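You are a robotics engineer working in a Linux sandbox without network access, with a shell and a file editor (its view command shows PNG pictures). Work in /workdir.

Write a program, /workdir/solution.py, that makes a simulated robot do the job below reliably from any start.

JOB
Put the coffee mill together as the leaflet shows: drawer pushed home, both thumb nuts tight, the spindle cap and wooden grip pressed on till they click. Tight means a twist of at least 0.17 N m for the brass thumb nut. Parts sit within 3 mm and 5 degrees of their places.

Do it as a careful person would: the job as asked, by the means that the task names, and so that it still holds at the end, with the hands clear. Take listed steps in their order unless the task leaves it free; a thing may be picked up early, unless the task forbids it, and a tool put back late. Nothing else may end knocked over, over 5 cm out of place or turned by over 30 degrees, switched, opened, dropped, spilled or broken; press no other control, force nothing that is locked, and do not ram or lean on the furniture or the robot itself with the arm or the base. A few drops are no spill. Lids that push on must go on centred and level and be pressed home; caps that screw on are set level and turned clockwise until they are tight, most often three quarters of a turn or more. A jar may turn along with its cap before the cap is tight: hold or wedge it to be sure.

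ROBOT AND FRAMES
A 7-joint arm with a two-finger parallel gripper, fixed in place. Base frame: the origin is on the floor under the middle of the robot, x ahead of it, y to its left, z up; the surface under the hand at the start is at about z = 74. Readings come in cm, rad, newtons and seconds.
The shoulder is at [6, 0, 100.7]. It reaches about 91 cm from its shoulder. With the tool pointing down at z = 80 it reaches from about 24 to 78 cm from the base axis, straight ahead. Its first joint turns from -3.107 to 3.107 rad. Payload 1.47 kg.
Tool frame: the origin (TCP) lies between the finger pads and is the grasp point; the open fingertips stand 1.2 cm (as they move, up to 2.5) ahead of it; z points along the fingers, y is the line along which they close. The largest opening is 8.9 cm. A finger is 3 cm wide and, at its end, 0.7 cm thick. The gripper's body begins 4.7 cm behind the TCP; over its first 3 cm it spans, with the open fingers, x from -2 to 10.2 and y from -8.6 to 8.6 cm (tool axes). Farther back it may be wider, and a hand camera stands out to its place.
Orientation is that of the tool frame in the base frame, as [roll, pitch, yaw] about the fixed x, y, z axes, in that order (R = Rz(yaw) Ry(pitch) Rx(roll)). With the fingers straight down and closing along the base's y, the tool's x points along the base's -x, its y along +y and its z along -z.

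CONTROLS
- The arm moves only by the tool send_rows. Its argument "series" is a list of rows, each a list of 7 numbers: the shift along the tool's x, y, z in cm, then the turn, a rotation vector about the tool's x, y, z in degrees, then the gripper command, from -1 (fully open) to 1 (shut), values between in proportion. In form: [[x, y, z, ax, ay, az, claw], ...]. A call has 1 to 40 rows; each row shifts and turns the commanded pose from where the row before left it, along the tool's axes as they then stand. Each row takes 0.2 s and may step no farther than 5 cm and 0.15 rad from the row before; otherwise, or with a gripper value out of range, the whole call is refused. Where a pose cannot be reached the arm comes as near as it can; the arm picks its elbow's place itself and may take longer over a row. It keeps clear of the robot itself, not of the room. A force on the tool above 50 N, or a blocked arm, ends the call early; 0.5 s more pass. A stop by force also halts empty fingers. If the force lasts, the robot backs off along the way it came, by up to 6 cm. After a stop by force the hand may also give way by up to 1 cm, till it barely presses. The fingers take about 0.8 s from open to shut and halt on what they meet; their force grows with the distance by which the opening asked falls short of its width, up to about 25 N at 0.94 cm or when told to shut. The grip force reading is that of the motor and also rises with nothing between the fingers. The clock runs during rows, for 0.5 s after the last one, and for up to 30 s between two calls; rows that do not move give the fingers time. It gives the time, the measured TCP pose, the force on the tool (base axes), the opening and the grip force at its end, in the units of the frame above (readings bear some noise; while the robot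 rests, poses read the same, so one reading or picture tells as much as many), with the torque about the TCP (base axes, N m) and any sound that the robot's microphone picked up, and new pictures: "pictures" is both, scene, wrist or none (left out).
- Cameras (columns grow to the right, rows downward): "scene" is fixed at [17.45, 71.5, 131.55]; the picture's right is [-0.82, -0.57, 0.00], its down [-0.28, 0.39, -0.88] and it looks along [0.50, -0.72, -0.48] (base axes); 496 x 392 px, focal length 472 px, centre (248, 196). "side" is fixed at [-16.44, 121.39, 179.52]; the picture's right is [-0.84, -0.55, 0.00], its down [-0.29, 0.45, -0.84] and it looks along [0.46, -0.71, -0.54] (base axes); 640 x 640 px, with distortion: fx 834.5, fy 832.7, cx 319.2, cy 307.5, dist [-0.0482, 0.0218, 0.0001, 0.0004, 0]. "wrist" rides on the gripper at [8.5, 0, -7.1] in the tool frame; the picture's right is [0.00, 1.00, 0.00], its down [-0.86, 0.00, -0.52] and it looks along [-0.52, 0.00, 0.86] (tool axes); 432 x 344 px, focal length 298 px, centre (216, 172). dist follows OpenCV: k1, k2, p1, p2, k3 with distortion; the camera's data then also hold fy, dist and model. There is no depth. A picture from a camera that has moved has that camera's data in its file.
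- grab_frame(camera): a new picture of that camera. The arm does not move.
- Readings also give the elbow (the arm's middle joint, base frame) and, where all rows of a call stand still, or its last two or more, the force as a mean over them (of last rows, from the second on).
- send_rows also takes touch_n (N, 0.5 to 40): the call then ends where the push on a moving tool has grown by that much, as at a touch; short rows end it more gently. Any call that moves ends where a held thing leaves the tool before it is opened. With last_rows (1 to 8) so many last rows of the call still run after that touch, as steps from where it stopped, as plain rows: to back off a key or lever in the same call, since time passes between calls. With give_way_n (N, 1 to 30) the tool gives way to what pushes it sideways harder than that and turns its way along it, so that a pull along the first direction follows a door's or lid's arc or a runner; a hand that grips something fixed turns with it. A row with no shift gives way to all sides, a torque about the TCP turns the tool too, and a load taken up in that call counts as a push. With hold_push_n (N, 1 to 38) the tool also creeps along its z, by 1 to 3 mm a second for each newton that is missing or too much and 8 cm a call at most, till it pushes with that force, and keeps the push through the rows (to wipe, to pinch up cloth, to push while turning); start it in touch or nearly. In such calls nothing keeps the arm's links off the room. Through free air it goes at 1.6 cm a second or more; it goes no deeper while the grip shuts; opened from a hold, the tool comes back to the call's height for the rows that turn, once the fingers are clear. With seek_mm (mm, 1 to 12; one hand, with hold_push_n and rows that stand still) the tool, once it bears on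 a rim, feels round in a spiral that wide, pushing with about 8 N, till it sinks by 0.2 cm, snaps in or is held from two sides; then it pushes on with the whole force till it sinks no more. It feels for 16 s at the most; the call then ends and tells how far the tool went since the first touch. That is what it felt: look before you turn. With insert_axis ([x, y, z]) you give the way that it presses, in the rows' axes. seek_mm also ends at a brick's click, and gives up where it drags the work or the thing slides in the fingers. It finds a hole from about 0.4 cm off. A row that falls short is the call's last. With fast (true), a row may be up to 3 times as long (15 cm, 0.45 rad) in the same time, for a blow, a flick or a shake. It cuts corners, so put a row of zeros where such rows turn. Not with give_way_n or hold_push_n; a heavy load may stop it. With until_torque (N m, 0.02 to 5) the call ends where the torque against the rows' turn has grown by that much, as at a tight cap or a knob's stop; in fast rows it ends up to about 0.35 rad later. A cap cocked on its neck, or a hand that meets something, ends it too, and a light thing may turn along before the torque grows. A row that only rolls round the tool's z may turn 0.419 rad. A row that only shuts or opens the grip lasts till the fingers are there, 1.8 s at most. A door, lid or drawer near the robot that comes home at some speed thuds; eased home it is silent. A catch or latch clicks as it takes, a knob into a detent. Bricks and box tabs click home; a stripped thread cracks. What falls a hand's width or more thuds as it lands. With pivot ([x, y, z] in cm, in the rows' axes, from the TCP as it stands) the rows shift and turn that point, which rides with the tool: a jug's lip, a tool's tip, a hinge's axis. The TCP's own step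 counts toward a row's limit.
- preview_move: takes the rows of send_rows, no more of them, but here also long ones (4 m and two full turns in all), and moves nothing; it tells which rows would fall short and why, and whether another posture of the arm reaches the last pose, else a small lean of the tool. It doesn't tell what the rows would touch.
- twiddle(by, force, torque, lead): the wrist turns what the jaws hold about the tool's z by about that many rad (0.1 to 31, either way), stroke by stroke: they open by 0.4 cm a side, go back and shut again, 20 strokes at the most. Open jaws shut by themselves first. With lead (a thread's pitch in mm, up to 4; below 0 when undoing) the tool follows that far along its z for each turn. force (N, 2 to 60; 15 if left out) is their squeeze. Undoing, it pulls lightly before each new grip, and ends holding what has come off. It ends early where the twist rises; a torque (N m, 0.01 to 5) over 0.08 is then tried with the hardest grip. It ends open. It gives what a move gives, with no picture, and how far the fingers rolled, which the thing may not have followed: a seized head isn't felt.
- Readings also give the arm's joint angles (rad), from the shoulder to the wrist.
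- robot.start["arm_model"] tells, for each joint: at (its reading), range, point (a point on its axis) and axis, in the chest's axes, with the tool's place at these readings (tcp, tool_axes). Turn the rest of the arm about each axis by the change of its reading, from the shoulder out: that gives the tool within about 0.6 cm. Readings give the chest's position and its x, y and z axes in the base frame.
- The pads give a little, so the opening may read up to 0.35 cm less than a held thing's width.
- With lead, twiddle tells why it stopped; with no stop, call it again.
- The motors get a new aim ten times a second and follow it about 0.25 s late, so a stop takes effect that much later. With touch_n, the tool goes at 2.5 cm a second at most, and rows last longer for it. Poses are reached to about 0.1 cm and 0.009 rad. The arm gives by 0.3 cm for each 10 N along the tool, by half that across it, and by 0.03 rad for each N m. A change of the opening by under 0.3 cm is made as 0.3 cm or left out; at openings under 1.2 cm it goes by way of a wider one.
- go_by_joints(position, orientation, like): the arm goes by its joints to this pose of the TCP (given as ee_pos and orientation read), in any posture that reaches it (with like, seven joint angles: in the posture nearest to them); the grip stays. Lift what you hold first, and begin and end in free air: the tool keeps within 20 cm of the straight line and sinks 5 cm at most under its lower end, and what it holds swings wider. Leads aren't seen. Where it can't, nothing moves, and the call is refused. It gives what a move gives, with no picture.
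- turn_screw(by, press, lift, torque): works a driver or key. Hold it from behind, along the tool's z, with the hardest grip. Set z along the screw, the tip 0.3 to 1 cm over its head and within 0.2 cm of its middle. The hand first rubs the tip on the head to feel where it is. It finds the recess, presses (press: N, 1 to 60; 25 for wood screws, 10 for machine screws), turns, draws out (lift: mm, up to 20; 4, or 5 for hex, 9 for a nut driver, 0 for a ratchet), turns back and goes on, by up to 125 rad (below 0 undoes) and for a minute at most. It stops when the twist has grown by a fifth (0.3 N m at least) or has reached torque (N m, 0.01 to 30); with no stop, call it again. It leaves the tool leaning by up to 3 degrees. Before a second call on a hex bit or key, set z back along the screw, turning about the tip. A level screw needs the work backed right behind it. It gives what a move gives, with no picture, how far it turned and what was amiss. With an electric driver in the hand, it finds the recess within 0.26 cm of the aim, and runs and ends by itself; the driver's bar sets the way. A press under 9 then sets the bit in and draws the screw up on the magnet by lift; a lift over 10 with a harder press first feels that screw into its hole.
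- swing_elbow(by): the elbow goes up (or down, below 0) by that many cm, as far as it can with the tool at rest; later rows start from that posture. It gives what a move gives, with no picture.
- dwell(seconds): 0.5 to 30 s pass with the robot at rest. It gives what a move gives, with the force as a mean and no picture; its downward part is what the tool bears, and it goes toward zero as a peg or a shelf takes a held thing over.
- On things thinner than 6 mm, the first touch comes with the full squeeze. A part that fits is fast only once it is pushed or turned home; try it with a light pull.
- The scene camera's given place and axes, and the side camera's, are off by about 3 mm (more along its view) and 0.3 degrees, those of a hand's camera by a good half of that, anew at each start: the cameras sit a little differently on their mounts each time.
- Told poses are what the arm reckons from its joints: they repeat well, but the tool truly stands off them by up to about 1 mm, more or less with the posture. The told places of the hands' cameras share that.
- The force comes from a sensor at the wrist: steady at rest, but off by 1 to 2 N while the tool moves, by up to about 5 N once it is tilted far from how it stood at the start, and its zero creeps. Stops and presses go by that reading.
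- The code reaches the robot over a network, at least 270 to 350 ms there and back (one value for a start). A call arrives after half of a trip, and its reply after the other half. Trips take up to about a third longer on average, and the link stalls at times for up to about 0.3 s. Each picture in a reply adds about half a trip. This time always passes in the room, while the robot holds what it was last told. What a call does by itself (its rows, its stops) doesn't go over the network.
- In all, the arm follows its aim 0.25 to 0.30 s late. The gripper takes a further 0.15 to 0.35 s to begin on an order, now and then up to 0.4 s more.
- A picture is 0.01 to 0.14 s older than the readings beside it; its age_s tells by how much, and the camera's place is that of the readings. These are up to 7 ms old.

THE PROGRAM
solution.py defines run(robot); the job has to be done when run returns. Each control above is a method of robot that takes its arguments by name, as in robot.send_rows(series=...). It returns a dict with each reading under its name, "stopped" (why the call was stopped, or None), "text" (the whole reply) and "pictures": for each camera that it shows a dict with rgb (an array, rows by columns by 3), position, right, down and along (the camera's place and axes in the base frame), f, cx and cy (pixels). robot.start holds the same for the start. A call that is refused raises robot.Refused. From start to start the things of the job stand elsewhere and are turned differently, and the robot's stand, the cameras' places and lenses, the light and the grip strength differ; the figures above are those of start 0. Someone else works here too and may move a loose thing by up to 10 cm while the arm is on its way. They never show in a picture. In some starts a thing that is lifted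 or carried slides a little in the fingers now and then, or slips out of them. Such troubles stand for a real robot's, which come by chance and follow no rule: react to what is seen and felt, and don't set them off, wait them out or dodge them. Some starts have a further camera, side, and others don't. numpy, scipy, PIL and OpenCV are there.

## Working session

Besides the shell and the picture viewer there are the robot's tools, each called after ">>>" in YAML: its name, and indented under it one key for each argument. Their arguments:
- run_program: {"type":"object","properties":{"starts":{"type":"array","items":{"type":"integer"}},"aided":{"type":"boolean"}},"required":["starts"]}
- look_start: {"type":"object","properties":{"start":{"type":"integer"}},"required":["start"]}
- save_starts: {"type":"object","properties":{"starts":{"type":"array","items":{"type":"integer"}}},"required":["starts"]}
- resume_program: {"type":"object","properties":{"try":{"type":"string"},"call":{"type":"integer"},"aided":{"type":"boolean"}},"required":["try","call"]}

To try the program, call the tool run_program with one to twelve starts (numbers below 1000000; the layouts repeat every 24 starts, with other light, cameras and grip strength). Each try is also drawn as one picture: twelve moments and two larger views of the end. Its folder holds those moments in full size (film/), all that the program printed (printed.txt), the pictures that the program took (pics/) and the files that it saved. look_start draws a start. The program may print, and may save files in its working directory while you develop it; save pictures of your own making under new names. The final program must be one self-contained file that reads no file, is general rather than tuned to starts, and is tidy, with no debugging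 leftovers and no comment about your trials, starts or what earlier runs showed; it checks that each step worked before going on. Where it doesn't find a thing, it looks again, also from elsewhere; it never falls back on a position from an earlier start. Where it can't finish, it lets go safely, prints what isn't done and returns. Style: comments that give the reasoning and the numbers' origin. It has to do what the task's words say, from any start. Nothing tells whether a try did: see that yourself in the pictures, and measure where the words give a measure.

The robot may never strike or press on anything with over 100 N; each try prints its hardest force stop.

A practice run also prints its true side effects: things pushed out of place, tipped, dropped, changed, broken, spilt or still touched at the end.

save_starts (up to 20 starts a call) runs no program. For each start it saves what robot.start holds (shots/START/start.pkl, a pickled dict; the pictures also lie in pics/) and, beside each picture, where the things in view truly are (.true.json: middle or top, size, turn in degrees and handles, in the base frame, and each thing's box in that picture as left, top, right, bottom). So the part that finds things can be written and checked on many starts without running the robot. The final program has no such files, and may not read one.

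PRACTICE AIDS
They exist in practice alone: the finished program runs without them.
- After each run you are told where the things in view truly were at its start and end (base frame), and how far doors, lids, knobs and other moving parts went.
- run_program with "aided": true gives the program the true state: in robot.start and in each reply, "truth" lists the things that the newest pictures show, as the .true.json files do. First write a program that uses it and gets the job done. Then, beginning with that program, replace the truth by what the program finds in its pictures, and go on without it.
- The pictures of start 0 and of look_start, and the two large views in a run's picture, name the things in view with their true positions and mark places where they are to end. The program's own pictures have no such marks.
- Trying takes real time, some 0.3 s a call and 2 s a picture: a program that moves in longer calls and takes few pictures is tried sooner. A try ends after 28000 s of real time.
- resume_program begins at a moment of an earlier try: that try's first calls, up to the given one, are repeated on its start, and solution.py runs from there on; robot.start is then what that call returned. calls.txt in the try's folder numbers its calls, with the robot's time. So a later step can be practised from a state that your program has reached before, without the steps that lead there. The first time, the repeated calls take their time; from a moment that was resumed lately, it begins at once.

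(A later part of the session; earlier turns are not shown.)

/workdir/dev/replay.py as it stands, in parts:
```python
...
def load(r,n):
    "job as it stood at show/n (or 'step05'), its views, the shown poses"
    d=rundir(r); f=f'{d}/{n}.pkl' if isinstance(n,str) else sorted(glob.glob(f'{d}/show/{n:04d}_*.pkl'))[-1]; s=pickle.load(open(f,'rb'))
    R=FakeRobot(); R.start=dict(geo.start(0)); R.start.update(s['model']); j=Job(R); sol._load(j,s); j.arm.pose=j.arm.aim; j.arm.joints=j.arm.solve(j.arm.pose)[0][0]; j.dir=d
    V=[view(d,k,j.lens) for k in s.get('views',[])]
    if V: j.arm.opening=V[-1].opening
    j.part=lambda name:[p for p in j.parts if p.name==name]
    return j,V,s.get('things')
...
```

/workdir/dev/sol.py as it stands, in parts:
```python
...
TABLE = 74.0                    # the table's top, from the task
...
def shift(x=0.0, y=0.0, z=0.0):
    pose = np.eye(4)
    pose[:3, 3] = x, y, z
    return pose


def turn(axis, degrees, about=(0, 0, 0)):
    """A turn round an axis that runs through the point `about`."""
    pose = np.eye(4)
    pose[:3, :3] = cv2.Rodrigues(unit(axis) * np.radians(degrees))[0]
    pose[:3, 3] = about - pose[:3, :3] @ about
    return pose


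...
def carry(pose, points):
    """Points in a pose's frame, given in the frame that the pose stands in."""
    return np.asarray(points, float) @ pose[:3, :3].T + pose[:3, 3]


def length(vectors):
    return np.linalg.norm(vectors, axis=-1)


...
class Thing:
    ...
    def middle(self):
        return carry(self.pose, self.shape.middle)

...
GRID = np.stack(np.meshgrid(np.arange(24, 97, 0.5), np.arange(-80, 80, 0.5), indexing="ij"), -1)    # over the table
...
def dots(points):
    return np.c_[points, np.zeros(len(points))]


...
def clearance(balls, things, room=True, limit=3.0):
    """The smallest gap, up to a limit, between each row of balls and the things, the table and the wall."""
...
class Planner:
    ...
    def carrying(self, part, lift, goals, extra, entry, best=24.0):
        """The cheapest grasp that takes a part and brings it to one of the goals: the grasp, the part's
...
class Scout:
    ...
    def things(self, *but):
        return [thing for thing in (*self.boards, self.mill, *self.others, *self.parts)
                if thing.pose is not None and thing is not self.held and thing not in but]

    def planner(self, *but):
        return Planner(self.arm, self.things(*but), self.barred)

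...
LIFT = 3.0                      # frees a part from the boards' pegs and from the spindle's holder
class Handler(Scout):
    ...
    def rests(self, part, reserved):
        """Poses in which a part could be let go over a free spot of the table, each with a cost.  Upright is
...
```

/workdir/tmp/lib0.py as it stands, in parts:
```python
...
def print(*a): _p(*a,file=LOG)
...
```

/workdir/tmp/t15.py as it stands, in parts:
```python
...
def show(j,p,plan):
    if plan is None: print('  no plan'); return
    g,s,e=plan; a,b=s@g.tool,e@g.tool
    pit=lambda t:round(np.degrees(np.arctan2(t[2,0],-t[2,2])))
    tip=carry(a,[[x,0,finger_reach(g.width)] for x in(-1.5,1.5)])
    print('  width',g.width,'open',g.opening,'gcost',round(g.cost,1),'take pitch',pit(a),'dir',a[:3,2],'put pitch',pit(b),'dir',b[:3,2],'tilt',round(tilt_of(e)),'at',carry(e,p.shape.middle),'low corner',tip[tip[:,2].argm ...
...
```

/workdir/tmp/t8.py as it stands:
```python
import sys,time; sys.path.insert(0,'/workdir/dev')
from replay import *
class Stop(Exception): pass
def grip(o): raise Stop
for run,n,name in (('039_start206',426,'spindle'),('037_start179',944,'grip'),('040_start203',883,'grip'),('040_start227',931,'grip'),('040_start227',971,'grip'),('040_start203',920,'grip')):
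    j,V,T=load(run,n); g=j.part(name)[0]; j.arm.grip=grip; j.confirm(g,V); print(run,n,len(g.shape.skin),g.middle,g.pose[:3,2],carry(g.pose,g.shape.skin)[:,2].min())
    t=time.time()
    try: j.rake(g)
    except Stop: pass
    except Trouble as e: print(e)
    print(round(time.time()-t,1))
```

```bash
cd /workdir; cat src/h_scout.py; cat dev/wrap.py; cat dev/build.sh; cat dev/resume.txt
```

```text
# ---------------------------------------------------------------- knowing where things are

class Scout:
    """Moves the hand among the things on the table, and keeps track of where they are."""

    def __init__(self, robot):
        self.robot, self.arm = robot, Arm(robot)
        self.lens = Lens(robot.start["pictures"]["wrist"], self.arm.pose)
        self.parts, self.boards, self.others, self.mill = new_parts(), [], [], Thing(MILL)
        self.held = self.grasp = self.hold = None   # the part in the fingers, their grasp, its pose in the tool's frame
        self.gauged = True                          # whether the last picture bore that pose out
        self.first_survey = []
        self.barred = []                            # hand poses in which a grasp has failed

    def things(self, *but):
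        return [thing for thing in (*self.boards, self.mill, *self.others, *self.parts)
                if thing.pose is not None and thing is not self.held and thing not in but]

    def planner(self, *but):
        return Planner(self.arm, self.things(*but), self.barred)

    def look(self):
        return View(self.robot.grab_frame(camera="wrist")["pictures"]["wrist"], self.lens, self.arm.opening)

    def feel(self):
        """Note where the held part now is, and make sure that it is still between the pads."""
        if self.held is None:
            return
        part = self.held
        part.pose = self.arm.pose @ self.hold
        if "left the tool" in self.arm.stopped:
            self.arm.grip(0)    # the fingers close in on it again if it only slid
        if self.arm.opening < 0.25:
            self.held = None
            part.lose()
            raise Trouble(f"the {part.name} slipped out of the fingers")

    def move(self, *goals, **options):
        """Glide, and go on after a stop that only came from a hitch in the grip.  True if nothing was met."""
        for _ in range(4):
            arrived = self.arm.glide(*goals, **options)
            hitch = "left the tool" in self.arm.stopped
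            self.feel()
            if not hitch or len(goals) > 1:
                break
        return arrived

    def travel(self, goal):
        """Go to a pose by a way that is clear of all known things."""
        for _ in range(4):
            balls = hand_balls(round(self.arm.opening, 1))
            if self.held:
                balls = np.r_[balls, dots(carry(self.hold, self.held.shape.skin))]
            route = self.planner().route(goal, balls)
            LOG("route", goal[:3, 3], route and len(route))  #D
            if route is None:
                raise Trouble("there is no clear way for the hand")
            if all(self.arm.jump(joints) for joints in route):
                return self.feel()
            why = self.arm.stopped
            self.feel()
            if "left the tool" not in why:
                break
        raise Trouble(f"the arm was stopped on its way: {why}")

    def aimed(self, attitudes, eyes):
        """Tool poses with these attitudes that bring the camera to these points."""
        tools = np.array(attitudes)
        tools[..., :3, 3] = eyes - tools[..., :3, :3] @ self.lens.mount[:3, 3]
        return tools

    def survey(self):
        """Pictures of the whole table from three arcs round the shoulder.  The camera stays 34 cm
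        above it, where a picture spans 50 cm, and the fingertips 20 cm, above all that stands there."""
        start = raised(self.arm.pose, max(0, 110 - self.arm.pose[2, 3]) * Z)
        if self.mill.pose is None:      # the elbow may start out low and to one side
            with suppress(Trouble):
                self.arm.jump(self.arm.solve(start)[0][0], swing=np.inf)
        views, sense = [], -1 if self.arm.pose[1, 3] > 0 else 1
        for radius, pitch, span, count in ((44, 22, 54, 5), (60, 28, 54, 8), (76, 45, 49, 8)):
            for bearing in sense * np.linspace(-span, span, count):
                eye = self.arm.shoulder * [1, 1, 0] + radius * turn(Z, bearing)[:3, 0] + 108 * Z
                self.travel(self.aimed(hand_down(bearing, pitch), eye))
                if self.arm.opening < WIDEST - 0.2:
                    self.arm.grip(WIDEST)
                views.append(self.look())
            sense = -sense
        return views

    def look_at(self, thing, count=2, distance=None, views=()):
        """Add to some pictures of a thing till there are so many, from directions well apart.
        At the usual distance the thing fills the picture's middle, just beyond the fingertips."""
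        views, distance = list(views), distance or 15 + 0.7 * thing.shape.size
        points = carry(thing.pose, thing.shape.core[:16])
        attitudes = np.array([hand_down(yaw, pitch) for yaw in range(0, 360, 20) for pitch in (-12, 0, 15, 30, 45)] * 4)
        sights, farther = (attitudes @ self.lens.mount)[:, :3, 2], np.repeat([0, 3, 7, 13], len(attitudes) // 4)
        eyes = thing.middle - (distance + farther[:, None]) * sights
        tools, planner = self.aimed(attitudes, eyes), self.planner()
        costs = 0.15 * planner.awkwardness(tools) + farther / 3
        free = np.isfinite(costs) & (clearance(posed(tools, hand_balls(WIDEST)), planner.things, limit=2.1) > 2)
        eyes, sights, tools, costs = eyes[free], sights[free], tools[free], costs[free]
        if not len(tools):
            raise Trouble("the camera can't get near enough")
        joints = self.arm.solve(tools)[0]
        costs += planner.stretching(tools[:, None])
        checked = np.zeros(len(tools), bool)
        while len(views) < count:
            effort = 0.6 * np.abs(joints - self.arm.joints).max(1)
            for view in views:
                effort += 8 * np.maximum(0, 1 - angle_between(sights, thing.middle - view.camera[:3, 3]) / 50)
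            while not checked[best := np.argmin(costs + effort)]:
                checked[best] = True
                costs[best] += 6 * hidden(points, eyes[best], self.things(thing)).mean()
            if not np.isfinite(costs[best]):
                raise Trouble("the camera can't get near enough")
            self.travel(tools[best])
            if self.arm.opening < WIDEST - 0.2:
                self.arm.grip(WIDEST)
            views.append(self.look())
        return views

    def take_stock(self):
        """Find all that is on the table, and learn the camera's errors on the way."""
        self.parts, self.boards, self.others, self.mill = new_parts(), [], [], Thing(MILL)
        views = self.first_survey = self.survey()
        learn_table_tint(self.lens, views)
        self.boards, self.mill = find_boards(views), find_mill(views)
        calibrate(self.lens, views, [*self.boards, self.mill], [self.mill])
        self.others = [find_leaflet(views, self.boards[1])]
        self.others += find_clutter(views, [self.mill, *self.others])
        find_parts(self.parts, views, self.things(), [board.middle for board in self.boards])
        close = self.look_at(self.mill, 5, 23)
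        face_front(self.mill, close)
        calibrate(self.lens, views + close, [*self.boards, self.mill], self.things(*self.boards))
        face_front(self.mill, close)
        for part in self.parts:         # wood on the bare table, say, is hard to tell from afar
            if part.pose is None:
                self.inspect(part, self.search_table(part, views))
        LOG("lens", self.lens.error[:3, 3], np.degrees(rotation_vector(self.lens.error)), "missing", [p.name for p in self.parts if p.pose is None])  #D
        SHOW("mill", close, [self.mill], self.things())  #D

    def place_mill(self, pose):
        """What is on the mill goes along with it."""
        for part in self.parts:
            if part.seat is not None:
                part.pose = pose @ inverse(self.mill.pose) @ part.pose
        self.mill.pose = pose

    def refit_mill(self, views, doubt=0.3, reaches=(4, 2.5, 2, 1.5), guess=None):
        mill = Thing(MILL, self.mill.pose if guess is None else guess)
        worth = fit(mill, views, self.things(self.mill) + [self.held] * bool(self.held),
                    (doubt, doubt, 0.001, 0.001, 0.001, 10 * doubt), reaches=reaches)
        LOG("mill", round(worth, 2), "moved", mill.pose[:2, 3] - self.mill.pose[:2, 3], round(heading(mill.pose[:3, 0]) - heading(self.mill.pose[:3, 0]), 1))  #D
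        if worth > FAIR:
            self.place_mill(mill.pose)
        return worth > FAIR

    def search_mill(self, views, reach, swing):
        """Look for the mill within some distance and angle of where it was."""
        offsets = lattice(reach, 0.3)
        _, guess = max((best_shift(MILL, self.mill.pose @ turn(Z, yaw), views, offsets)
                        for yaw in range(-swing, swing + 1, 2)), key=first)
        return self.refit_mill(views, 1.0, (8, 5, 3, 2), guess)

    def check_mill(self):
        """Make sure of where the mill stands; it may have been pushed, or moved by someone."""
        if not self.refit_mill(self.look_at(self.mill, 2, 26), 1.0, (8, 5, 3, 2)):
            self.search_mill(self.look_at(self.mill, 3, 36), 12, 44)
            if not self.refit_mill(self.look_at(self.mill, 2, 26), 1.0, (8, 5, 3, 2)):
                raise Trouble("the mill is not where it was")

    def confirm(self, part, views):
        """Fit a loose part afresh in close pictures, and give the score.
        From afar, a small one that lies may pass for upright."""
        others, guess = self.things(part), Thing(part.shape, part.pose)
        fit(guess, views, others, (1, 1, 0.5, 15, 15, 15), reaches=(8, 5, 3, 2, 1.5))
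        found = [(belief(part, guess.pose, views, others), guess.pose)]
        if found[0][0] < (0.8 if part.shape.size < 2.5 else SURE):
            place = np.array([*part.middle[:2], carry(part.pose, part.shape.skin)[:, 2].min() + 0.9])
            found += [locate(part, views, others, [place], upright, 4) for upright in (True, False)]
        worth, part.pose = max(found, key=first)
        if part.shape in (NUT, BUSH):
            part.pose = way_up(part, views, others)
            worth = max(worth, belief(part, part.pose, views, others))
        part.settle()
        # Far out, all pictures are from one side and tell the distance badly; but no part lies under the table's top.
        sight = views[0].camera[:3, 3] - part.middle
        sunk = TABLE - 0.1 - carry(part.pose, part.shape.skin)[:, 2].min()
        part.pose = raised(part.pose, max(0, sunk) * sight / sight[2])
        LOG("confirm", part.name, [round(f[0], 2) for f in found], part.middle, round(tilt_of(part.pose)))  #D
        SHOW("confirm_" + part.name, views, [part], others)  #D
        return worth - 0.12 * np.sqrt(sum(length(part.middle - phantom) < 1.5 for phantom in part.phantoms))

    def suspects(self, part, views, places):
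        """The few poses at these places that the pictures speak for at all, the likeliest first."""
        others, found = self.things(part), []
        LOG("search", part.name, part.last)  #D
        for place in places:
            if clear := [view for view in views if not hidden(place[None] + 0.3 * Z, view.camera[:3, 3], others)[0]]:
                found.append(max((locate(part, clear, others, [place], upright, 3) for upright in (True, False)),
                                 key=first))
        LOG("suspects", part.name, [(round(w, 2), carry(p, part.shape.middle).round()) for w, p in sorted(found, key=first)[::-1][:4] if w])  #D
        poses = []
        for worth, pose in sorted(found, key=first)[::-1]:
            if worth > 0.3 and all(length(carry(pose - other, part.shape.middle)) > 1 for other in poses):
                poses.append(pose)
        return poses[:3]

    def search_near(self, part):
        views = self.look_at(Thing(CAP, shift(*part.last[:2], TABLE + 1)), 4, 32)
        return self.suspects(part, views, seeds(part, views, self.things(), TABLE + 1.5, [part.last], 8))

    def search_on_mill(self, part):
        """A part may lie on the mill at any height, also under the hopper's
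        overhang, so it is sought from all round wherever a small ball would rest."""
        spots = self.mill.pose[:3, 3] + lattice(9, 1.2 + 0.8 * part.shape.size)
        columns = spots[:, None] + np.arange(21, 0, -0.4)[:, None] * Z
        free = clearance(dots(columns.reshape(-1, 3))[:, None], self.things(), limit=0.6).reshape(len(spots), -1) > 0.5
        spots = columns[:, :-1][free[:, :-1] & ~free[:, 1:]] + 0.2 * Z
        return self.suspects(part, self.look_at(Thing(CAP, self.mill.pose @ shift(z=11)), 6, 22), spots)

    def search_table(self, part, views=None):
        """A wooden part gets lost in the table's grain, but that is the same as in the first survey."""
        homes, places = [thing.middle for thing in (*self.boards, self.mill)], []
        if views is None:
            views = self.survey()
            places = seeds(part, views, self.things(), TABLE + 1.5, homes, 20, self.first_survey)
        places += [place for place in seeds(part, views, self.things(), TABLE + 1.5, homes, 16)
                   if all(length(place - other) > 1.5 for other in places)]
        return self.suspects(part, views, places)

    def inspect(self, part, poses):
        """Look closely at poses till one is clearly the part's, and else take the best.
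        Gives the pictures that show it there, or None."""
        best = FAIR - 0.03 * min(part.misses, 3), None, None
        for pose in poses:
            try:
                part.pose = pose
                worth = self.confirm(part, views := self.look_at(part))
                best = max(best, (worth, part.pose, views), key=first)
            except TROUBLES as trouble:
                print(f"No close look for the {part.name}:", trouble)
            part.pose = None
            if best[0] > CLEAR:
                break
        part.pose = best[1]
        return best[2]

    def find(self, part):
        """Get close pictures of a loose part.  If it isn't where it was, look ever farther round for it."""
        if part.pose is not None:
            part.last = part.middle
            if views := self.inspect(part, [part.pose]):
                return views
        searches = [self.search_table, self.search_on_mill]
        if part.last is not None:
            searches = [self.search_near] + searches
            if length((part.last - self.mill.middle)[:2]) < 14:
                searches = searches[-1:] + searches[:-1]

        def leads():
            for search in searches:
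                try:
                    yield from search(part)
                except TROUBLES as trouble:
                    print(f"A search for the {part.name} was given up:", trouble)

        if views := self.inspect(part, leads()):
            return views
        part.misses += 1        # the next search is less strict
        raise Trouble(f"the {part.name} is nowhere to be seen")

    def review(self, thing):
        """Something unforeseen is near a thing.  Someone may have put a part there from up to
        10 cm away, so make sure of each loose one that a look from afar doesn't show in its place."""
        views = self.look_at(Thing(CAP, shift(*thing.middle)), 3, 34)
        for part in self.parts:
            loose = part is not thing and part.pose is not None and part.seat is None
            if loose and length(part.middle - thing.middle) < 15 + part.shape.size + thing.shape.size:
                guess = Thing(part.shape, part.pose)
                if fit(guess, views, self.things(part), (0.2, 0.2, 0.2, 1, 1, 1), reaches=(3, 2, 1.5)) < FAIR:
                    LOG("review", part.name)  #D
                    self.find(part)


# ======== dev wrapper
import pickle, time, traceback, os, sys
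np.set_printoptions(precision=2, suppress=True, linewidth=200, legacy="1.25")
_log = None; _state = dict(t=0, n=0, pic=0, truth=[], job=None)
_NAMES = {'mill': 'coffee mill', 'burr': 'ring burr', 'spindle': 'mill spindle', 'spring': 'coil spring', 'collar': 'spring collar', 'hopper': 'bean hopper', 'pillar': 'brass pillar', 'lid': 'hopper lid', 'bridge': 'iron bridge', 'bush': 'bearing bush', 'wheel': 'setting wheel', 'washer': 'fibre washer', 'crank': 'crank handle', 'drawer': 'mill drawer', 'nut': 'brass thumb nut', 'cap': 'spindle cap', 'grip': 'wooden grip'}
def LOG(*a):
    if _log: print(f"{_state['t']:6.1f} #{_state['n']}", *a, file=_log)
def _draw(view, things, others, held):
    k = 2; im = cv2.resize((255 * (view.rgb[..., ::-1] / 255.) ** .7).astype(np.uint8), None, fx=k, fy=k, interpolation=cv2.INTER_CUBIC)
    for i, t in enumerate(things):
        if t.pose is None: continue
        n = view.outline(t, [x for x in others if x is not t], held and i == 0)
        pts, _, miss, _ = view.match(t, n, 2)
        for p, m in zip(view.project(pts)[0], miss): cv2.circle(im, tuple(np.int32(((p + .5) * k - .5) * 8)), 7, (0, 255, 0) if abs(m) < 1 else (0, 0, 255), -1, 16, 3)
    return im
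def SHOW(name, views, things, others, held=False):
    if not _log: return
    os.makedirs('show', exist_ok=True)
    cv2.imwrite(f"show/{_state['n']:04d}_{name}.jpg", np.hstack([_draw(v, things, others, held) for v in views[:3]]), [cv2.IMWRITE_JPEG_QUALITY, 85])
    _save(f"show/{_state['n']:04d}_{name}.pkl", views=[v.number for v in views], things=[t.pose for t in things])
    for t in things:
        true = [x for x in _state['truth'] if x['name'] == _NAMES.get(getattr(t, 'name', name.split('_')[-1] if t.shape is not MILL else 'mill'))]
        if true and t.pose is not None and t.shape is not MILL:
            x = min(true, key=lambda x: length(x['centre'] - t.middle))
            LOG('      true', x['name'], x['centre'], 'tilt', x['tilt'], 'yaw', x['yaw'], 'mine-true', t.middle - x['centre'], 'tilt', round(tilt_of(t.pose), 1))
def _save(path, **more):
    j = _state['job']
    pickle.dump(dict(n=_state['n'], error=j.lens.error, mount=j.lens.mount, tint=j.lens.table_tint, boards=[b.pose for b in j.boards], mill=j.mill.pose, others=[(None if o.shape is LEAFLET else o.shape.solids[0].loops[0], o.pose) for o in j.others],
        parts=[(p.pose, p.seat, p.last) for p in j.parts], held=j.held and j.parts.index(j.held), hold=j.hold, grasp=j.grasp and vars(j.grasp), claw=j.arm.claw, aim=j.arm.aim, model=_state['model'], **more), open(path, 'wb'))
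def _load(j, d):
    j.lens.error, j.lens.mount, j.lens.table_tint = d['error'], d['mount'], d['tint']
    j.boards = [Thing(s, p) for s, p in zip((LEFT_BOARD, RIGHT_BOARD), d['boards'])]; j.mill.pose = d['mill']
    j.others = [Thing(LEAFLET if o is None else Shape(Solid(o, (0, 4))), p) for o, p in d['others']]
    for p, v in zip(j.parts, d['parts']): p.pose, p.seat, p.last = v
    j.held = None if d['held'] is None else j.parts[d['held']]; j.hold = d['hold']; j.grasp = d['grasp'] and Grasp(**d['grasp']); j.arm.claw, j.arm.aim = d['claw'], d['aim']
def END(job):
    cap = job.mounted("cap"); g = Thing(CAP, job.mill.pose @ cap.seat); views = job.look_at(g, 4)
    job.refit_mill(views); w = fit(g, views, job.things(cap), (0.4, 0.4, 0.3, 2, 2, 0.001))
    LOG('END cap off', round(w, 2), carry(inverse(job.mill.pose @ cap.seat), g.middle) - CAP.middle)
    LOG('END truth', *[(x['name'][-6:], x['centre'], x['tilt'], x['yaw']) for x in _state['truth'] if x['name'] in ('crank handle', 'mill spindle', 'coffee mill', 'setting wheel', 'fibre washer', 'spindle cap')])
def CHECKPOINT(job, steps):
    LOG('=====', steps[0].name, 'cpu', round(time.process_time())); _save(f'step{len(STEPS) - len(steps):02d}.pkl', step=len(STEPS) - len(steps))
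class _Robot:
    def __init__(s, robot): s.r, s.start, s.Refused = robot, dict(robot.start), robot.Refused
    def __getattr__(s, name):
        def call(**k):
            _state['n'] += 1
            try: o = getattr(s.r, name)(**k)
            except s.Refused as e: _state['n'] -= 1; LOG('REFUSED', name, e); raise
            _state['t'] = o.get('t', _state['t'])
            if name == 'grab_frame': _state['truth'] = o.get('truth', [])
            odd = [l for l in o['text'].split('\n') if not l.startswith(('stopped', 't:', 'ee_', 'orient', 'contact', 'moment', 'opening', 'gripper_f', 'joint', 'elbow', 'chest', 'mean force', 'stops so far'))]
            if name != 'grab_frame' and (odd or o['stopped'] and 'as much as was asked' not in o['stopped']): LOG('   !', name, (o['stopped'] or '')[:90], odd, 'open', o['opening'])
            return o
        return call
_look = Scout.look
def _looking(self):
    v = _look(self); v.number = _state['n']; os.makedirs('views', exist_ok=True)
    pickle.dump(dict(png=cv2.imencode('.png', v.rgb)[1], told=v.told, f=v.focal, centre=v.centre, opening=v.opening, truth=_state['truth']), open(f'views/{v.number:04d}.pkl', 'wb')); return v
Scout.look = _looking
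_init = Scout.__init__
def _initing(self, robot): _state['job'] = self; _init(self, robot)
Scout.__init__ = _initing
if os.path.exists('/workdir/dev/stress.txt'):
    _P = eval(open('/workdir/dev/stress.txt').read()); _travel = Scout.travel
    def _stressed(self, goal):
        part = self.held
        if part and not getattr(part, 'tested', False):
            part.tested = True; rng = np.random.default_rng(int(abs(self.mill.pose[0, 3] + self.arm.pose[1, 3]) * 1e4))
            if rng.random() < _P.get(part.name, _P['*']):
                route = self.planner().route(goal, np.r_[hand_balls(round(self.arm.opening, 1)), dots(carry(self.hold, part.shape.skin))])
                if route:
                    pts = [self.arm.joints] + route; legs = np.r_[0, np.cumsum(np.abs(np.diff(pts, axis=0))[:, :4].max(1))]
                    u = rng.random() * legs[-1]; k = np.searchsorted(legs, u) - 1
                    for q in pts[1:k + 1] + [pts[k] + (pts[k + 1] - pts[k]) * (u - legs[k]) / (legs[k + 1] - legs[k])]: self.arm.jump(q)
                    self.feel(); LOG('STRESS drop', part.name, part.middle); print('STRESS drop', part.name, part.middle.round())
                    self.arm.grip(min(WIDEST, self.arm.opening + 2)); self.arm.call('dwell', seconds=0.5); self.arm.grip(0); self.feel()
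        return _travel(self, goal)
    Scout.travel = _stressed
_run = run
def run(robot):
    global _log
    _log = open('log.txt', 'w', buffering=1); robot = _Robot(robot)
    try:
        if robot.start['t'] > 5:
            d = pickle.load(open(open('/workdir/dev/resume.txt').read().strip(), 'rb')); robot.start.update(d['model']); _state['n'] = d['n']; _state['model'] = d['model']
            robot.start['pictures'] = dict(wrist=dict(position=[0, 0, 0], right=X, down=Y, along=Z))
            job = Job(robot); _load(job, d); steps = STEPS[d['step']:]
            try:
                while steps: CHECKPOINT(job, steps); job.do(steps[0]); steps.pop(0)
                job.right_spindle(); job.aim_crank()
            except Trouble as t: print('Stopped', t)
            job.withdraw()
        else:
            _state['model'] = {k: robot.start[k] for k in ('arm_model', 'chest position', 'chest axes')}
            _run(robot)
    except Exception:
        LOG(traceback.format_exc()); print('CRASH', traceback.format_exc()[-600:])
    LOG('END cpu', round(time.process_time()))
#!/bin/bash
# build.sh [dev|final] -> solution.py ; always also dev/sol.py (with the dev wrapper)
cd /workdir; cat src/[a-z]_*.py dev/wrap.py > dev/sol.py
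if [ "$1" = dev ]; then cp dev/sol.py solution.py; elif [ "$1" = final ]; then cat src/[a-z]_*.py | grep -v '#D$' > solution.py; fi
python -m py_compile dev/sol.py solution.py; python -m pyflakes dev/sol.py 2>/dev/null
/workdir/runs/040_start227/step18.pkl
```

```bash
cd /workdir; cat tmp/t15.py; cat tmp/t18.py; cat tmp/t13.py
```

```text
import sys,time; sys.path.insert(0,'/workdir/dev')
from replay import *
class Stop(Exception): pass
def setup(run,n,name):
    j,V,T=load(run,n)
    p=min([q for q in j.part(name) if q.seat is None and q.pose is not None],key=lambda q:length(q.middle-carry(T[0],q.shape.middle))); p.pose=T[0]
    return j,V,p
def show(j,p,plan):
    if plan is None: print('  no plan'); return
    g,s,e=plan; a,b=s@g.tool,e@g.tool
    pit=lambda t:round(np.degrees(np.arctan2(t[2,0],-t[2,2])))
    tip=carry(a,[[x,0,finger_reach(g.width)] for x in(-1.5,1.5)])
    print('  width',g.width,'open',g.opening,'gcost',round(g.cost,1),'take pitch',pit(a),'dir',a[:3,2],'put pitch',pit(b),'dir',b[:3,2],'tilt',round(tilt_of(e)),'at',carry(e,p.shape.middle),'low corner',tip[tip[:,2].argmin()]-p.middle)
if __name__=='__main__':
  for run,n,name in (('048_start270',501,'bush'),('048_start270',519,'bush'),('048_start271',726,'nut'),('048_start271',764,'nut'),('048_start266',524,'nut')):
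    j,V,p=setup(run,n,name); print(run,n,p.middle,round(tilt_of(p.pose))); t=time.time()
    pl=j.planner(p); plan=pl.carrying(p,LIFT*Z,*j.rests(p,[]),LIFT*Z,90); show(j,p,plan); print('  cost',round(pl.cost,1),round(time.time()-t,1))
from t15 import *
def stop(*a,**k): raise Stop
for run,n,name,true in (('048_start268',742,'bridge',None),('048_start268',888,'bridge',None),('048_start264',1688,'lid',None),('048_start264',1688,'lid',1)):
    j,V,p=setup(run,n,name); j.arm.grip=stop; j.find=lambda q:(print('find',q.name),V)[1]
    j.take=lambda part,grasp,start,views,lift:(print('TAKE',part.name,'lean',round(angle_between((start@grasp.tool)[:3,2],-Z)),grasp.width),stop())
    if true: t=time.time(); print('confirm',j.confirm(p,V),time.time()-t)
    print(run,n,p.middle,round(tilt_of(p.pose)))
    for k in range(2):
        t=time.time()
        try: j.set_aside(p,V)
        except Stop: pass
        except Trouble as e: print(e)
        print('took',round(time.time()-t))
import sys,time; sys.path.insert(0,'/workdir/dev')
from raw import *
r=Raw('046_start255'); j=r.j
r.seat(9,[471,473],shift(56,4,74)@turn(Z,-98))
p=j.part('bush')[0]; p.pose=None; O=j.things(p)
V=[r.view(489),r.view(492)]
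g=Thing(BUSH,shift(59.9,7.2,84.0)@turn(Y,180)@shift(*-BUSH.middle)); fit(g,V,O,(1,1,.5,15,15,15))
class Stop(Exception): pass
def stop(*a,**k): raise Stop
j.take=lambda part,grasp,start,views,lift:(print('TAKE lean',round(angle_between((start@grasp.tool)[:3,2],-Z)),(start@grasp.tool)[:3,2],grasp.width,lift),stop())
j.arm.grip=stop; j.find=lambda p:V
loc=inverse(j.mill.pose)@g.pose
for yaw in eval(sys.argv[1]):
  for flip in eval(sys.argv[2]):
    p.pose=j.mill.pose@turn(Z,yaw)@loc@turn(Y,flip,BUSH.middle)
    t=time.time(); print('== yaw',yaw,'tilt',round(tilt_of(p.pose)),p.middle, 'gap',round(min(o.distance(carry(p.pose,BUSH.skin)).min() for o in O),2))
    try: j.rake(p)
    except Stop: pass
    except Trouble as e: print('TROUBLE',e)
    print('took',round(time.time()-t))
```

```bash
cd /workdir; export OMP_NUM_THREADS=1 OPENBLAS_NUM_THREADS=1; bash dev/build.sh; cat > tmp/t19.py <<'E'
from t15 import *
j,V,T=load('048_start271',726)
for name,tilts in (('hopper',(180,)),('cap',(126,144,180,90)),('grip',(180,77,103)),('nut',(180,90)),('bush',(180,125,55))):
    p=j.part(name)[0]; seat,pose=p.seat,p.pose; p.seat=None
    for tilt in tilts:
      for xy in ((46,-3),(70,22)):
        spots=np.c_[GRID[::2,::2].reshape(-1,2),np.full(GRID[::2,::2,0].size,TABLE+.5)]
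        room=clearance(dots(spots)[:,None],j.things(p),False,p.shape.radius+3)
        s=spots[np.argmax(8*room-length(spots[:,:2]-xy))]
        q=turn(Y,tilt)@shift(*-p.shape.middle); q=shift(*s[:2],TABLE-carry(q,p.shape.skin)[:,2].min())@q; p.pose=q
        t=time.time(); pl=j.planner(p); plan=pl.carrying(p,LIFT*Z,*j.rests(p,[]),LIFT*Z,90)
        print(name,tilt,p.middle.round(),'cost',round(pl.cost,1),round(time.time()-t),'s'); show(j,p,plan)
    p.seat,p.pose=seat,pose
E
cd tmp; timeout 560 python t19.py
```

```text
hopper 180 [37. -1. 76.] cost 44.3 0 s
  width 5.3 open 6.8 gcost 20.7 take pitch -45 dir [-0.68 -0.18 -0.71] put pitch 32 dir [ 0.5  -0.18 -0.85] tilt 103 at [38.   36.   80.27] low corner [0.14 0.04 0.78]
hopper 180 [70. 41. 76.] cost 45.1 0 s
  width 5.3 open 6.8 gcost 20.7 take pitch -45 dir [ 0.61 -0.35 -0.71] put pitch 32 dir [ 0.41 -0.34 -0.85] tilt 103 at [46.   40.   80.27] low corner [-0.12  0.07  0.78]
cap 126 [43. -3. 75.] cost 23.0 1 s
  width 1.76 open 3.26 gcost 1.3 take pitch -22 dir [-0.34 -0.25 -0.91] put pitch 15 dir [-0.04 -0.25 -0.97] tilt 90 at [ 40.   -28.    75.29] low corner [ 0.23 -0.05 -0.41]
cap 126 [70. 34. 75.] cost 24.0 1 s
  width 1.76 open 3.26 gcost 1.7 take pitch 9 dir [ 0.16 -0.   -0.99] put pitch 45 dir [-0.54  0.45 -0.71] tilt 90 at [48.   38.   74.89] low corner [-0.82  0.   -0.31]
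cap 144 [43. -3. 75.] cost 21.4 2 s
  width 1.76 open 3.26 gcost 1.0 take pitch -25 dir [-0.38 -0.22 -0.9 ] put pitch 17 dir [-0.05 -0.29 -0.96] tilt 103 at [ 40.  -28.   75.3] low corner [ 0.26 -0.   -0.38]
cap 144 [70. 34. 75.] cost 24.9 1 s
  width 1.76 open 3.26 gcost 2.3 take pitch -13 dir [-0.08  0.35 -0.93] put pitch 32 dir [ 0.41 -0.34 -0.85] tilt 103 at [48.  38.  75.3] low corner [ 1.18 -0.51 -0.14]
cap 180 [43. -3. 75.] cost 29.2 2 s
  width 1.76 open 3.26 gcost 2.9 take pitch 60 dir [ 0.43  0.75 -0.5 ] put pitch -17 dir [-0.27 -0.1  -0.96] tilt 103 at [ 40.   -28.    75.31] low corner [ 0.01  0.01 -0.46]
cap 180 [70. 34. 75.] cost 28.0 2 s
  width 1.76 open 3.26 gcost 2.7 take pitch 60 dir [ 0.84 -0.22 -0.5 ] put pitch -17 dir [-0.22 -0.19 -0.96] tilt 103 at [48.   38.   75.31] low corner [ 0.1  -0.03 -0.51]
cap 90 [43. -3. 75.] cost 22.0 3 s
  width 1.76 open 3.26 gcost 6.3 take pitch 15 dir [ 0.26 -0.   -0.97] put pitch 15 dir [-0.13 -0.22 -0.97] tilt 90 at [ 40.   -28.    74.89] low corner [-0.53  0.   -0.37]
cap 90 [70. 34. 75.] cost 17.9 0 s
  width 1.76 open 3.26 gcost 1.8 take pitch 0 dir [ 0. -0. -1.] put pitch 0 dir [ 0.  0. -1.] tilt 90 at [48.   38.   74.89] low corner [-2.65  0.   -0.39]
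grip 180 [42. -2. 76.] cost 27.5 2 s
  width 2.76 open 4.26 gcost 2.3 take pitch 60 dir [ 0.43 -0.75 -0.5 ] put pitch -17 dir [ 0.05  0.29 -0.96] tilt 103 at [ 38.   -32.    76.06] low corner [ 0.14 -0.25 -1.72]
grip 180 [70. 36. 76.] cost 26.9 2 s
  width 2.76 open 4.26 gcost 2.3 take pitch 60 dir [ 0.75  0.43 -0.5 ] put pitch -17 dir [-0.22 -0.19 -0.96] tilt 103 at [48.   40.   76.06] low corner [ 0.25  0.14 -1.72]
grip 77 [42. -2. 75.] cost 15.9 4 s
  width 2.76 open 4.26 gcost 3.0 take pitch 32 dir [-0.54 -0.18 -0.82] put pitch -45 dir [-0.18  0.68 -0.71] tilt 0 at [ 38.   -32.    75.98] low corner [ 1.29 -0.13 -0.21]
grip 77 [70. 36. 75.] cost 16.1 1 s
  width 2.76 open 4.26 gcost 0.6 take pitch 13 dir [ 0.22 -0.   -0.97] put pitch 13 dir [ 0.17 -0.14 -0.97] tilt 77 at [48.   40.   75.34] low corner [-0.52  0.   -0.85]
grip 103 [42. -2. 76.] cost 17.3 1 s
  width 2.76 open 4.26 gcost 0.6 take pitch 13 dir [-0.22  0.   -0.97] put pitch -13 dir [ 0.04  0.22 -0.97] tilt 77 at [ 38.   -32.    75.35] low corner [ 2.08  0.   -1.21]
grip 103 [70. 36. 76.] cost 18.6 1 s
  width 2.76 open 4.26 gcost 0.7 take pitch 2 dir [ 0.04  0.25 -0.97] put pitch 28 dir [ 0.36 -0.3  -0.88] tilt 77 at [48.   40.   75.34] low corner [-0.7   0.23 -0.7 ]
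nut 180 [43. -2. 75.] cost 36.5 2 s
  width 2.4 open 3.9 gcost 7.5 take pitch 60 dir [ 0.43  0.75 -0.5 ] put pitch -17 dir [-0.27 -0.1  -0.96] tilt 103 at [ 40.   -28.    75.72] low corner [ 0.05  0.09 -0.63]
nut 180 [70. 35. 75.] cost 34.9 1 s
  width 2.4 open 3.9 gcost 7.5 take pitch 60 dir [ 0.84 -0.22 -0.5 ] put pitch -17 dir [-0.22 -0.19 -0.96] tilt 103 at [48.   38.   75.72] low corner [ 0.1  -0.03 -0.63]
nut 90 [43. -2. 75.] cost 16.7 1 s
  width 2.4 open 3.9 gcost 1.1 take pitch 0 dir [-0.   -0.26 -0.97] put pitch 0 dir [-0.  0. -1.] tilt 90 at [ 40.   -28.    75.22] low corner [-1.3  -0.12 -0.43]
nut 90 [70. 35. 75.] cost 16.8 1 s
  width 2.4 open 3.9 gcost 1.1 take pitch 0 dir [-0.    0.26 -0.97] put pitch 0 dir [ 0.  0. -1.] tilt 90 at [48.   38.   75.22] low corner [-1.3   0.12 -0.43]
bush 180 [43. -2. 75.] cost 51.5 2 s
  width 2.4 open 3.9 gcost 1.8 take pitch 0 dir [ 0.  0. -1.] put pitch 75 dir [ 0.17  0.96 -0.22] tilt 103 at [ 40.   -28.    77.31] low corner [-0.63 -0.17 -0.65]
bush 180 [70. 35. 75.] cost 90 13 s
  no plan
bush 125 [43. -2. 75.] cost 19.1 1 s
  width 2.4 open 3.9 gcost 1.7 take pitch -21 dir [-0.32 -0.25 -0.91] put pitch 15 dir [-0.13 -0.22 -0.97] tilt 90 at [ 40.   -28.    75.18] low corner [ 0.85 -0.02 -0.7 ]
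bush 125 [70. 35. 75.] cost 22.7 1 s
  width 2.4 open 3.9 gcost 1.3 take pitch 10 dir [ 0.17 -0.   -0.98] put pitch 45 dir [-0.54  0.45 -0.71] tilt 90 at [48.   38.   75.18] low corner [-0.22  0.   -0.87]
bush 55 [43. -2. 75.] cost 15.5 5 s
  width 2.4 open 3.2 gcost 2.9 take pitch 10 dir [-0.17  0.   -0.98] put pitch -45 dir [-0.18  0.68 -0.71] tilt 0 at [ 40.   -28.    75.13] low corner [ 2.6   0.   -0.44]
bush 55 [70. 35. 75.] cost 16.3 1 s
  width 2.4 open 3.9 gcost 0.6 take pitch -5 dir [ 0.09  0.   -1.  ] put pitch -5 dir [-0.07 -0.06 -1.  ] tilt 55 at [48.   38.   74.93] low corner [-1.12  0.   -0.44]
peak MB 198
```

```bash
cd /workdir; export OMP_NUM_THREADS=1 OPENBLAS_NUM_THREADS=1; timeout 280 python tmp/t8.py 2>&1 | tail -12; timeout 280 python tmp/t13.py "[0,90,180]" "[0]" 2>&1 | tail -20
```

```text
5.1
   0.0 #0 confirm grip [0.65, 0.0, 0.66] [ 75.77 -53.89  75.32] 74
040_start227 971 276 [ 75.77 -53.89  75.32] [-0.22 -0.94  0.27] 73.9
   0.0 #0 rake grip [inf, inf, inf, 1.3, 0.5]
   0.0 #0 rake 8.89 [ 74.73 -53.09  76.85] 60 [-3.81  1.22  0.  ] [[-0.66  1.53  0.    0.68  0.   -0.11 -0.  ]]
4.4
   0.0 #0 confirm grip [0.76, 0.0, 0.75] [ 77.06 -53.9   75.28] 75
040_start203 920 276 [ 77.06 -53.9   75.28] [-0.72 -0.64  0.26] 73.9
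   0.0 #0 rake grip [inf, inf, inf, inf, inf]
the fingers can't get at the grip
4.5
peak MB 493
   0.0 #0 mill 0.43 moved [-0.   -0.08] 0.1
== yaw 0 tilt 165 [60.03  7.15 84.  ] gap 0.0
   0.0 #0 rake bush [inf, 12.9, inf, inf, inf]
   0.0 #0 rake 0 [60.58 10.12 86.2 ] 23 [ 1.85 -3.55  0.  ] [[ 0.22  0.74  0.    1.26 -0.08  1.54 -0.26]]
took 13
== yaw 90 tilt 165 [52.77  7.95 84.  ] gap 0.0
   0.0 #0 rake bush [inf, 11.8, inf, inf, inf]
   0.0 #0 rake 0 [53.36 10.86 86.34] 21 [-3.08 -2.55  0.  ] [[ 0.28  0.07  0.    2.37 -0.55  0.49 -1.55]]
took 15
== yaw 180 tilt 165 [51.97  0.69 84.  ] gap 0.0
   0.0 #0 rake bush [inf, 12.7, inf, inf, inf]
   0.0 #0 rake 0 [48.76  1.63 85.88] 44 [ 3.1  -2.53  0.  ] [[-0.24  0.01  0.    2.5   1.16  0.82 -0.38]]
took 14
peak MB 617
```

```bash
cd /workdir; cat tmp/t8.py; grep -n "grip" runs/040_start203/log.txt | grep -E "confirm|true|rake|TROUBLE|=====" | head -30; for r in runs/04[2-8]*; do s=${r##*start}; if [ $((s%24)) = 11 ]; then echo $r; [ -f $r/log.txt ] && grep -A200 "===== grip" $r/log.txt | grep -E "confirm|true|rake|TROUBLE|nipped|drawn" | head -12; fi; done
```

```text
import sys,time; sys.path.insert(0,'/workdir/dev')
from replay import *
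class Stop(Exception): pass
def grip(o): raise Stop
for run,n,name in (('039_start206',426,'spindle'),('037_start179',944,'grip'),('040_start203',883,'grip'),('040_start227',931,'grip'),('040_start227',971,'grip'),('040_start203',920,'grip')):
    j,V,T=load(run,n); g=j.part(name)[0]; j.arm.grip=grip; j.confirm(g,V); print(run,n,len(g.shape.skin),g.middle,g.pose[:3,2],carry(g.pose,g.shape.skin)[:,2].min())
    t=time.time()
    try: j.rake(g)
    except Stop: pass
    except Trouble as e: print(e)
    print(round(time.time()-t,1))
914:1599.5 #870 ===== grip cpu 77
922:1618.8 #883 confirm grip [0.65, 0.0, 0.65] [ 75.23 -53.31  75.01] 74
924:1618.8 #883 rake grip [inf, -17.6, -18.0, -12.8] 3.5 [ 73.41 -53.37  77.32] 50 [-3.46  2.    0.  ]
938:1677.2 #906 confirm grip [0.0, 0.0, 0.16] [ 72.54 -53.04  76.05] 89
947:1702.8 #920 confirm grip [0.75, 0.0, 0.75] [ 77.1  -53.92  75.14] 75
949:1702.8 #920 rake grip [inf, inf, inf, inf] 8.89 [ 76.26 -54.46  76.69] 50 [4. 0. 0.]
950:1702.8 #920 TROUBLE the fingers can't get at the grip
961:1738.5 #937 confirm grip [0.77, 0.0, 0.75] [ 77.09 -53.86  75.2 ] 75
963:1738.5 #937 rake grip [inf, inf, inf, inf] 8.89 [ 76.25 -54.48  76.76] 50 [4. 0. 0.]
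964:1738.5 #937 TROUBLE the fingers can't get at the grip
975:1776.9 #954 confirm grip [0.58, 0.0, 0.59] [ 77.15 -53.81  75.09] 87
977:1776.9 #954 rake grip [inf, inf, inf, inf] 8.89 [ 76.45 -54.18  76.55] 50 [4. 0. 0.]
978:1776.9 #954 TROUBLE the fingers can't get at the grip
989:1810.3 #971 confirm grip [0.75, 0.0, 0.75] [ 77.1  -53.91  75.09] 74
991:1810.3 #971 rake grip [inf, inf, inf, inf] 8.89 [ 76.29 -54.46  76.61] 50 [4. 0. 0.]
992:1810.3 #971 TROUBLE the fingers can't get at the grip
1003:1844.3 #988 confirm grip [0.76, 0.0, 0.76] [ 77.09 -53.89  75.16] 75
1005:1844.3 #988 rake grip [inf, inf, inf, inf] 8.89 [ 76.26 -54.43  76.71] 50 [4. 0. 0.]
1006:1844.3 #988 TROUBLE the fingers can't get at the grip
1017:1879.3 #1005 confirm grip [0.75, 0.0, 0.74] [ 77.1  -53.88  75.08] 75
1019:1879.3 #1005 rake grip [inf, inf, inf, inf] 8.89 [ 76.28 -54.34  76.63] 50 [4. 0. 0.]
1020:1879.3 #1005 TROUBLE the fingers can't get at the grip
1031:1913.9 #1022 confirm grip [0.75, 0.0, 0.75] [ 77.08 -53.88  75.15] 74
1033:1913.9 #1022 rake grip [inf, inf, inf, inf] 8.89 [ 76.32 -54.4   76.68] 50 [4. 0. 0.]
1034:1913.9 #1022 TROUBLE the fingers can't get at the grip
1045:1948.0 #1039 confirm grip [0.74, 0.0, 0.74] [ 77.09 -53.88  75.17] 75
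1047:1948.0 #1039 rake grip [inf, inf, inf, inf] 8.89 [ 76.32 -54.39  76.71] 50 [4. 0. 0.]
1048:1948.0 #1039 TROUBLE the fingers can't get at the grip
1059:1984.6 #1056 confirm grip [0.76, 0.0, 0.76] [ 77.08 -53.88  75.14] 74
1061:1984.6 #1056 rake grip [inf, inf, inf, inf] 8.89 [ 76.28 -54.53  76.69] 50 [4. 0. 0.]
runs/042_start227
runs/043_start227
1786.2 #931 confirm grip [0.66, 0.0, 0.61] [ 75.12 -53.32  75.35] 74
1786.2 #931       true wooden grip [75.2, -53.3, 75.3] tilt 77 yaw 29.0 mine-true [-0.08 -0.02  0.05] tilt 73.7
1786.2 #931 rake grip [8.2, 1.5, -0.9, inf] 8.89 [ 73.61 -52.63  76.92] 50 [-3.17  2.44  0.  ] [0.84] [[-0.65  1.42  0.    0.65 -0.89  0.35  1.09]]
1819.2 #935 nipped 4.01 [-1.2 -2.5 -2. ] [-0.7   1.43  0.17  0.63 -1.09  0.4   1.14]
1822.9 #936 drawn 4.01 [-0.7 -2.6 -1.8] [-0.67  1.18 -0.02  1.05 -1.27  0.26  1.5 ]
1845.0 #950 confirm grip [0.15, 0.37, 0.68] [ 71.13 -51.45  75.36] 92
1845.0 #950       true wooden grip [71.2, -51.4, 75.4] tilt 90 yaw -56.0 mine-true [-0.07 -0.05 -0.04] tilt 91.9
1862.1 #953       true wooden grip [71.2, -51.4, 75.4] tilt 90 yaw -56.0 mine-true [-0.06 -0.05 -0.11] tilt 91.7
1872.7 #958       true wooden grip [74.8, -50.8, 75.3] tilt 77 yaw -43.0 mine-true [-3.68 -0.56  3.01] tilt 92.0
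1875.6 #960 TROUBLE the grip slipped out of the fingers
1920.6 #987 confirm grip [0.65, 0.0, 0.66] [ 75.35 -51.42  75.43] 85
1920.6 #987       true wooden grip [75.4, -51.4, 75.3] tilt 77 yaw -44.0 mine-true [-0.05 -0.02  0.13] tilt 85.3
runs/044_start251
1793.6 #975 confirm grip [0.63, 0.0, 0.63] [ 75.22 -53.3   75.32] 74
1793.6 #975 rake grip [9.6, 1.0, -0.6, inf] 8.89 [ 74.72 -52.91  76.84] 60 [-3.69  1.54  0.  ] [0.91] [[-0.66  1.52  0.    0.7  -0.   -0.12  0.  ]]
1828.1 #980 nipped 4.25 [-0.4 -0.7 -0.1] [-0.65  1.51 -0.01  0.71 -0.01 -0.13  0.02]
1831.8 #981 drawn 4.25 [-0.1 -0.6 -0.3] [-0.68  1.29  0.01  1.15 -0.03 -0.35  0.02]
1855.3 #996 confirm grip [0.41, 0.0, 0.68] [ 71.41 -51.42  75.34] 73
1920.4 #1024 confirm grip [0.19, 0.0, 0.63] [ 38.25 -48.97  75.35] 77
1948.4 #1039       true crank handle [55.8, -10.2, 91.9] tilt 5 yaw -91.0 mine-true [-0.05  0.09  0.04] tilt 4.2
1958.0 #1044       true crank handle [55.8, -10.2, 91.9] tilt 5 yaw -91.0 mine-true [-0.03  0.1   0.04] tilt 4.2
runs/048_start275
1981.5 #1088 confirm grip [0.52, 0.0, 0.53] [ 75.23 -53.24  75.32] 74
1994.8 #1096 confirm grip [0.11, 0.19, 0.23] [ 50.73 -16.53  76.58] 117
2021.7 #1109 rake grip [inf, 4.5, -0.5, -2.7, -3.6]
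2021.7 #1109 rake 8.89 [ 74.73 -52.85  76.84] 60 [-3.81  1.21  0.  ] [[-0.66  1.51  0.    0.71 -0.   -0.13  0.  ]]
2067.7 #1116 nipped 4.25 [-0.3  0.6  3.1] [-0.65  1.52 -0.02  0.7   0.02 -0.13 -0.01]
2071.3 #1117 drawn 4.25 [ 2.1 -0.1  3.7] [-0.69  1.3   0.04  1.13 -0.02 -0.35 -0.03]
2093.4 #1132 confirm grip [0.21, 0.0, 0.61] [ 71.1  -51.21  75.34] 86
2121.0 #1147       true crank handle [55.6, -10.1, 91.9] tilt 4 yaw -97.0 mine-true [-0.02 -0.02  0.07] tilt 3.7
```

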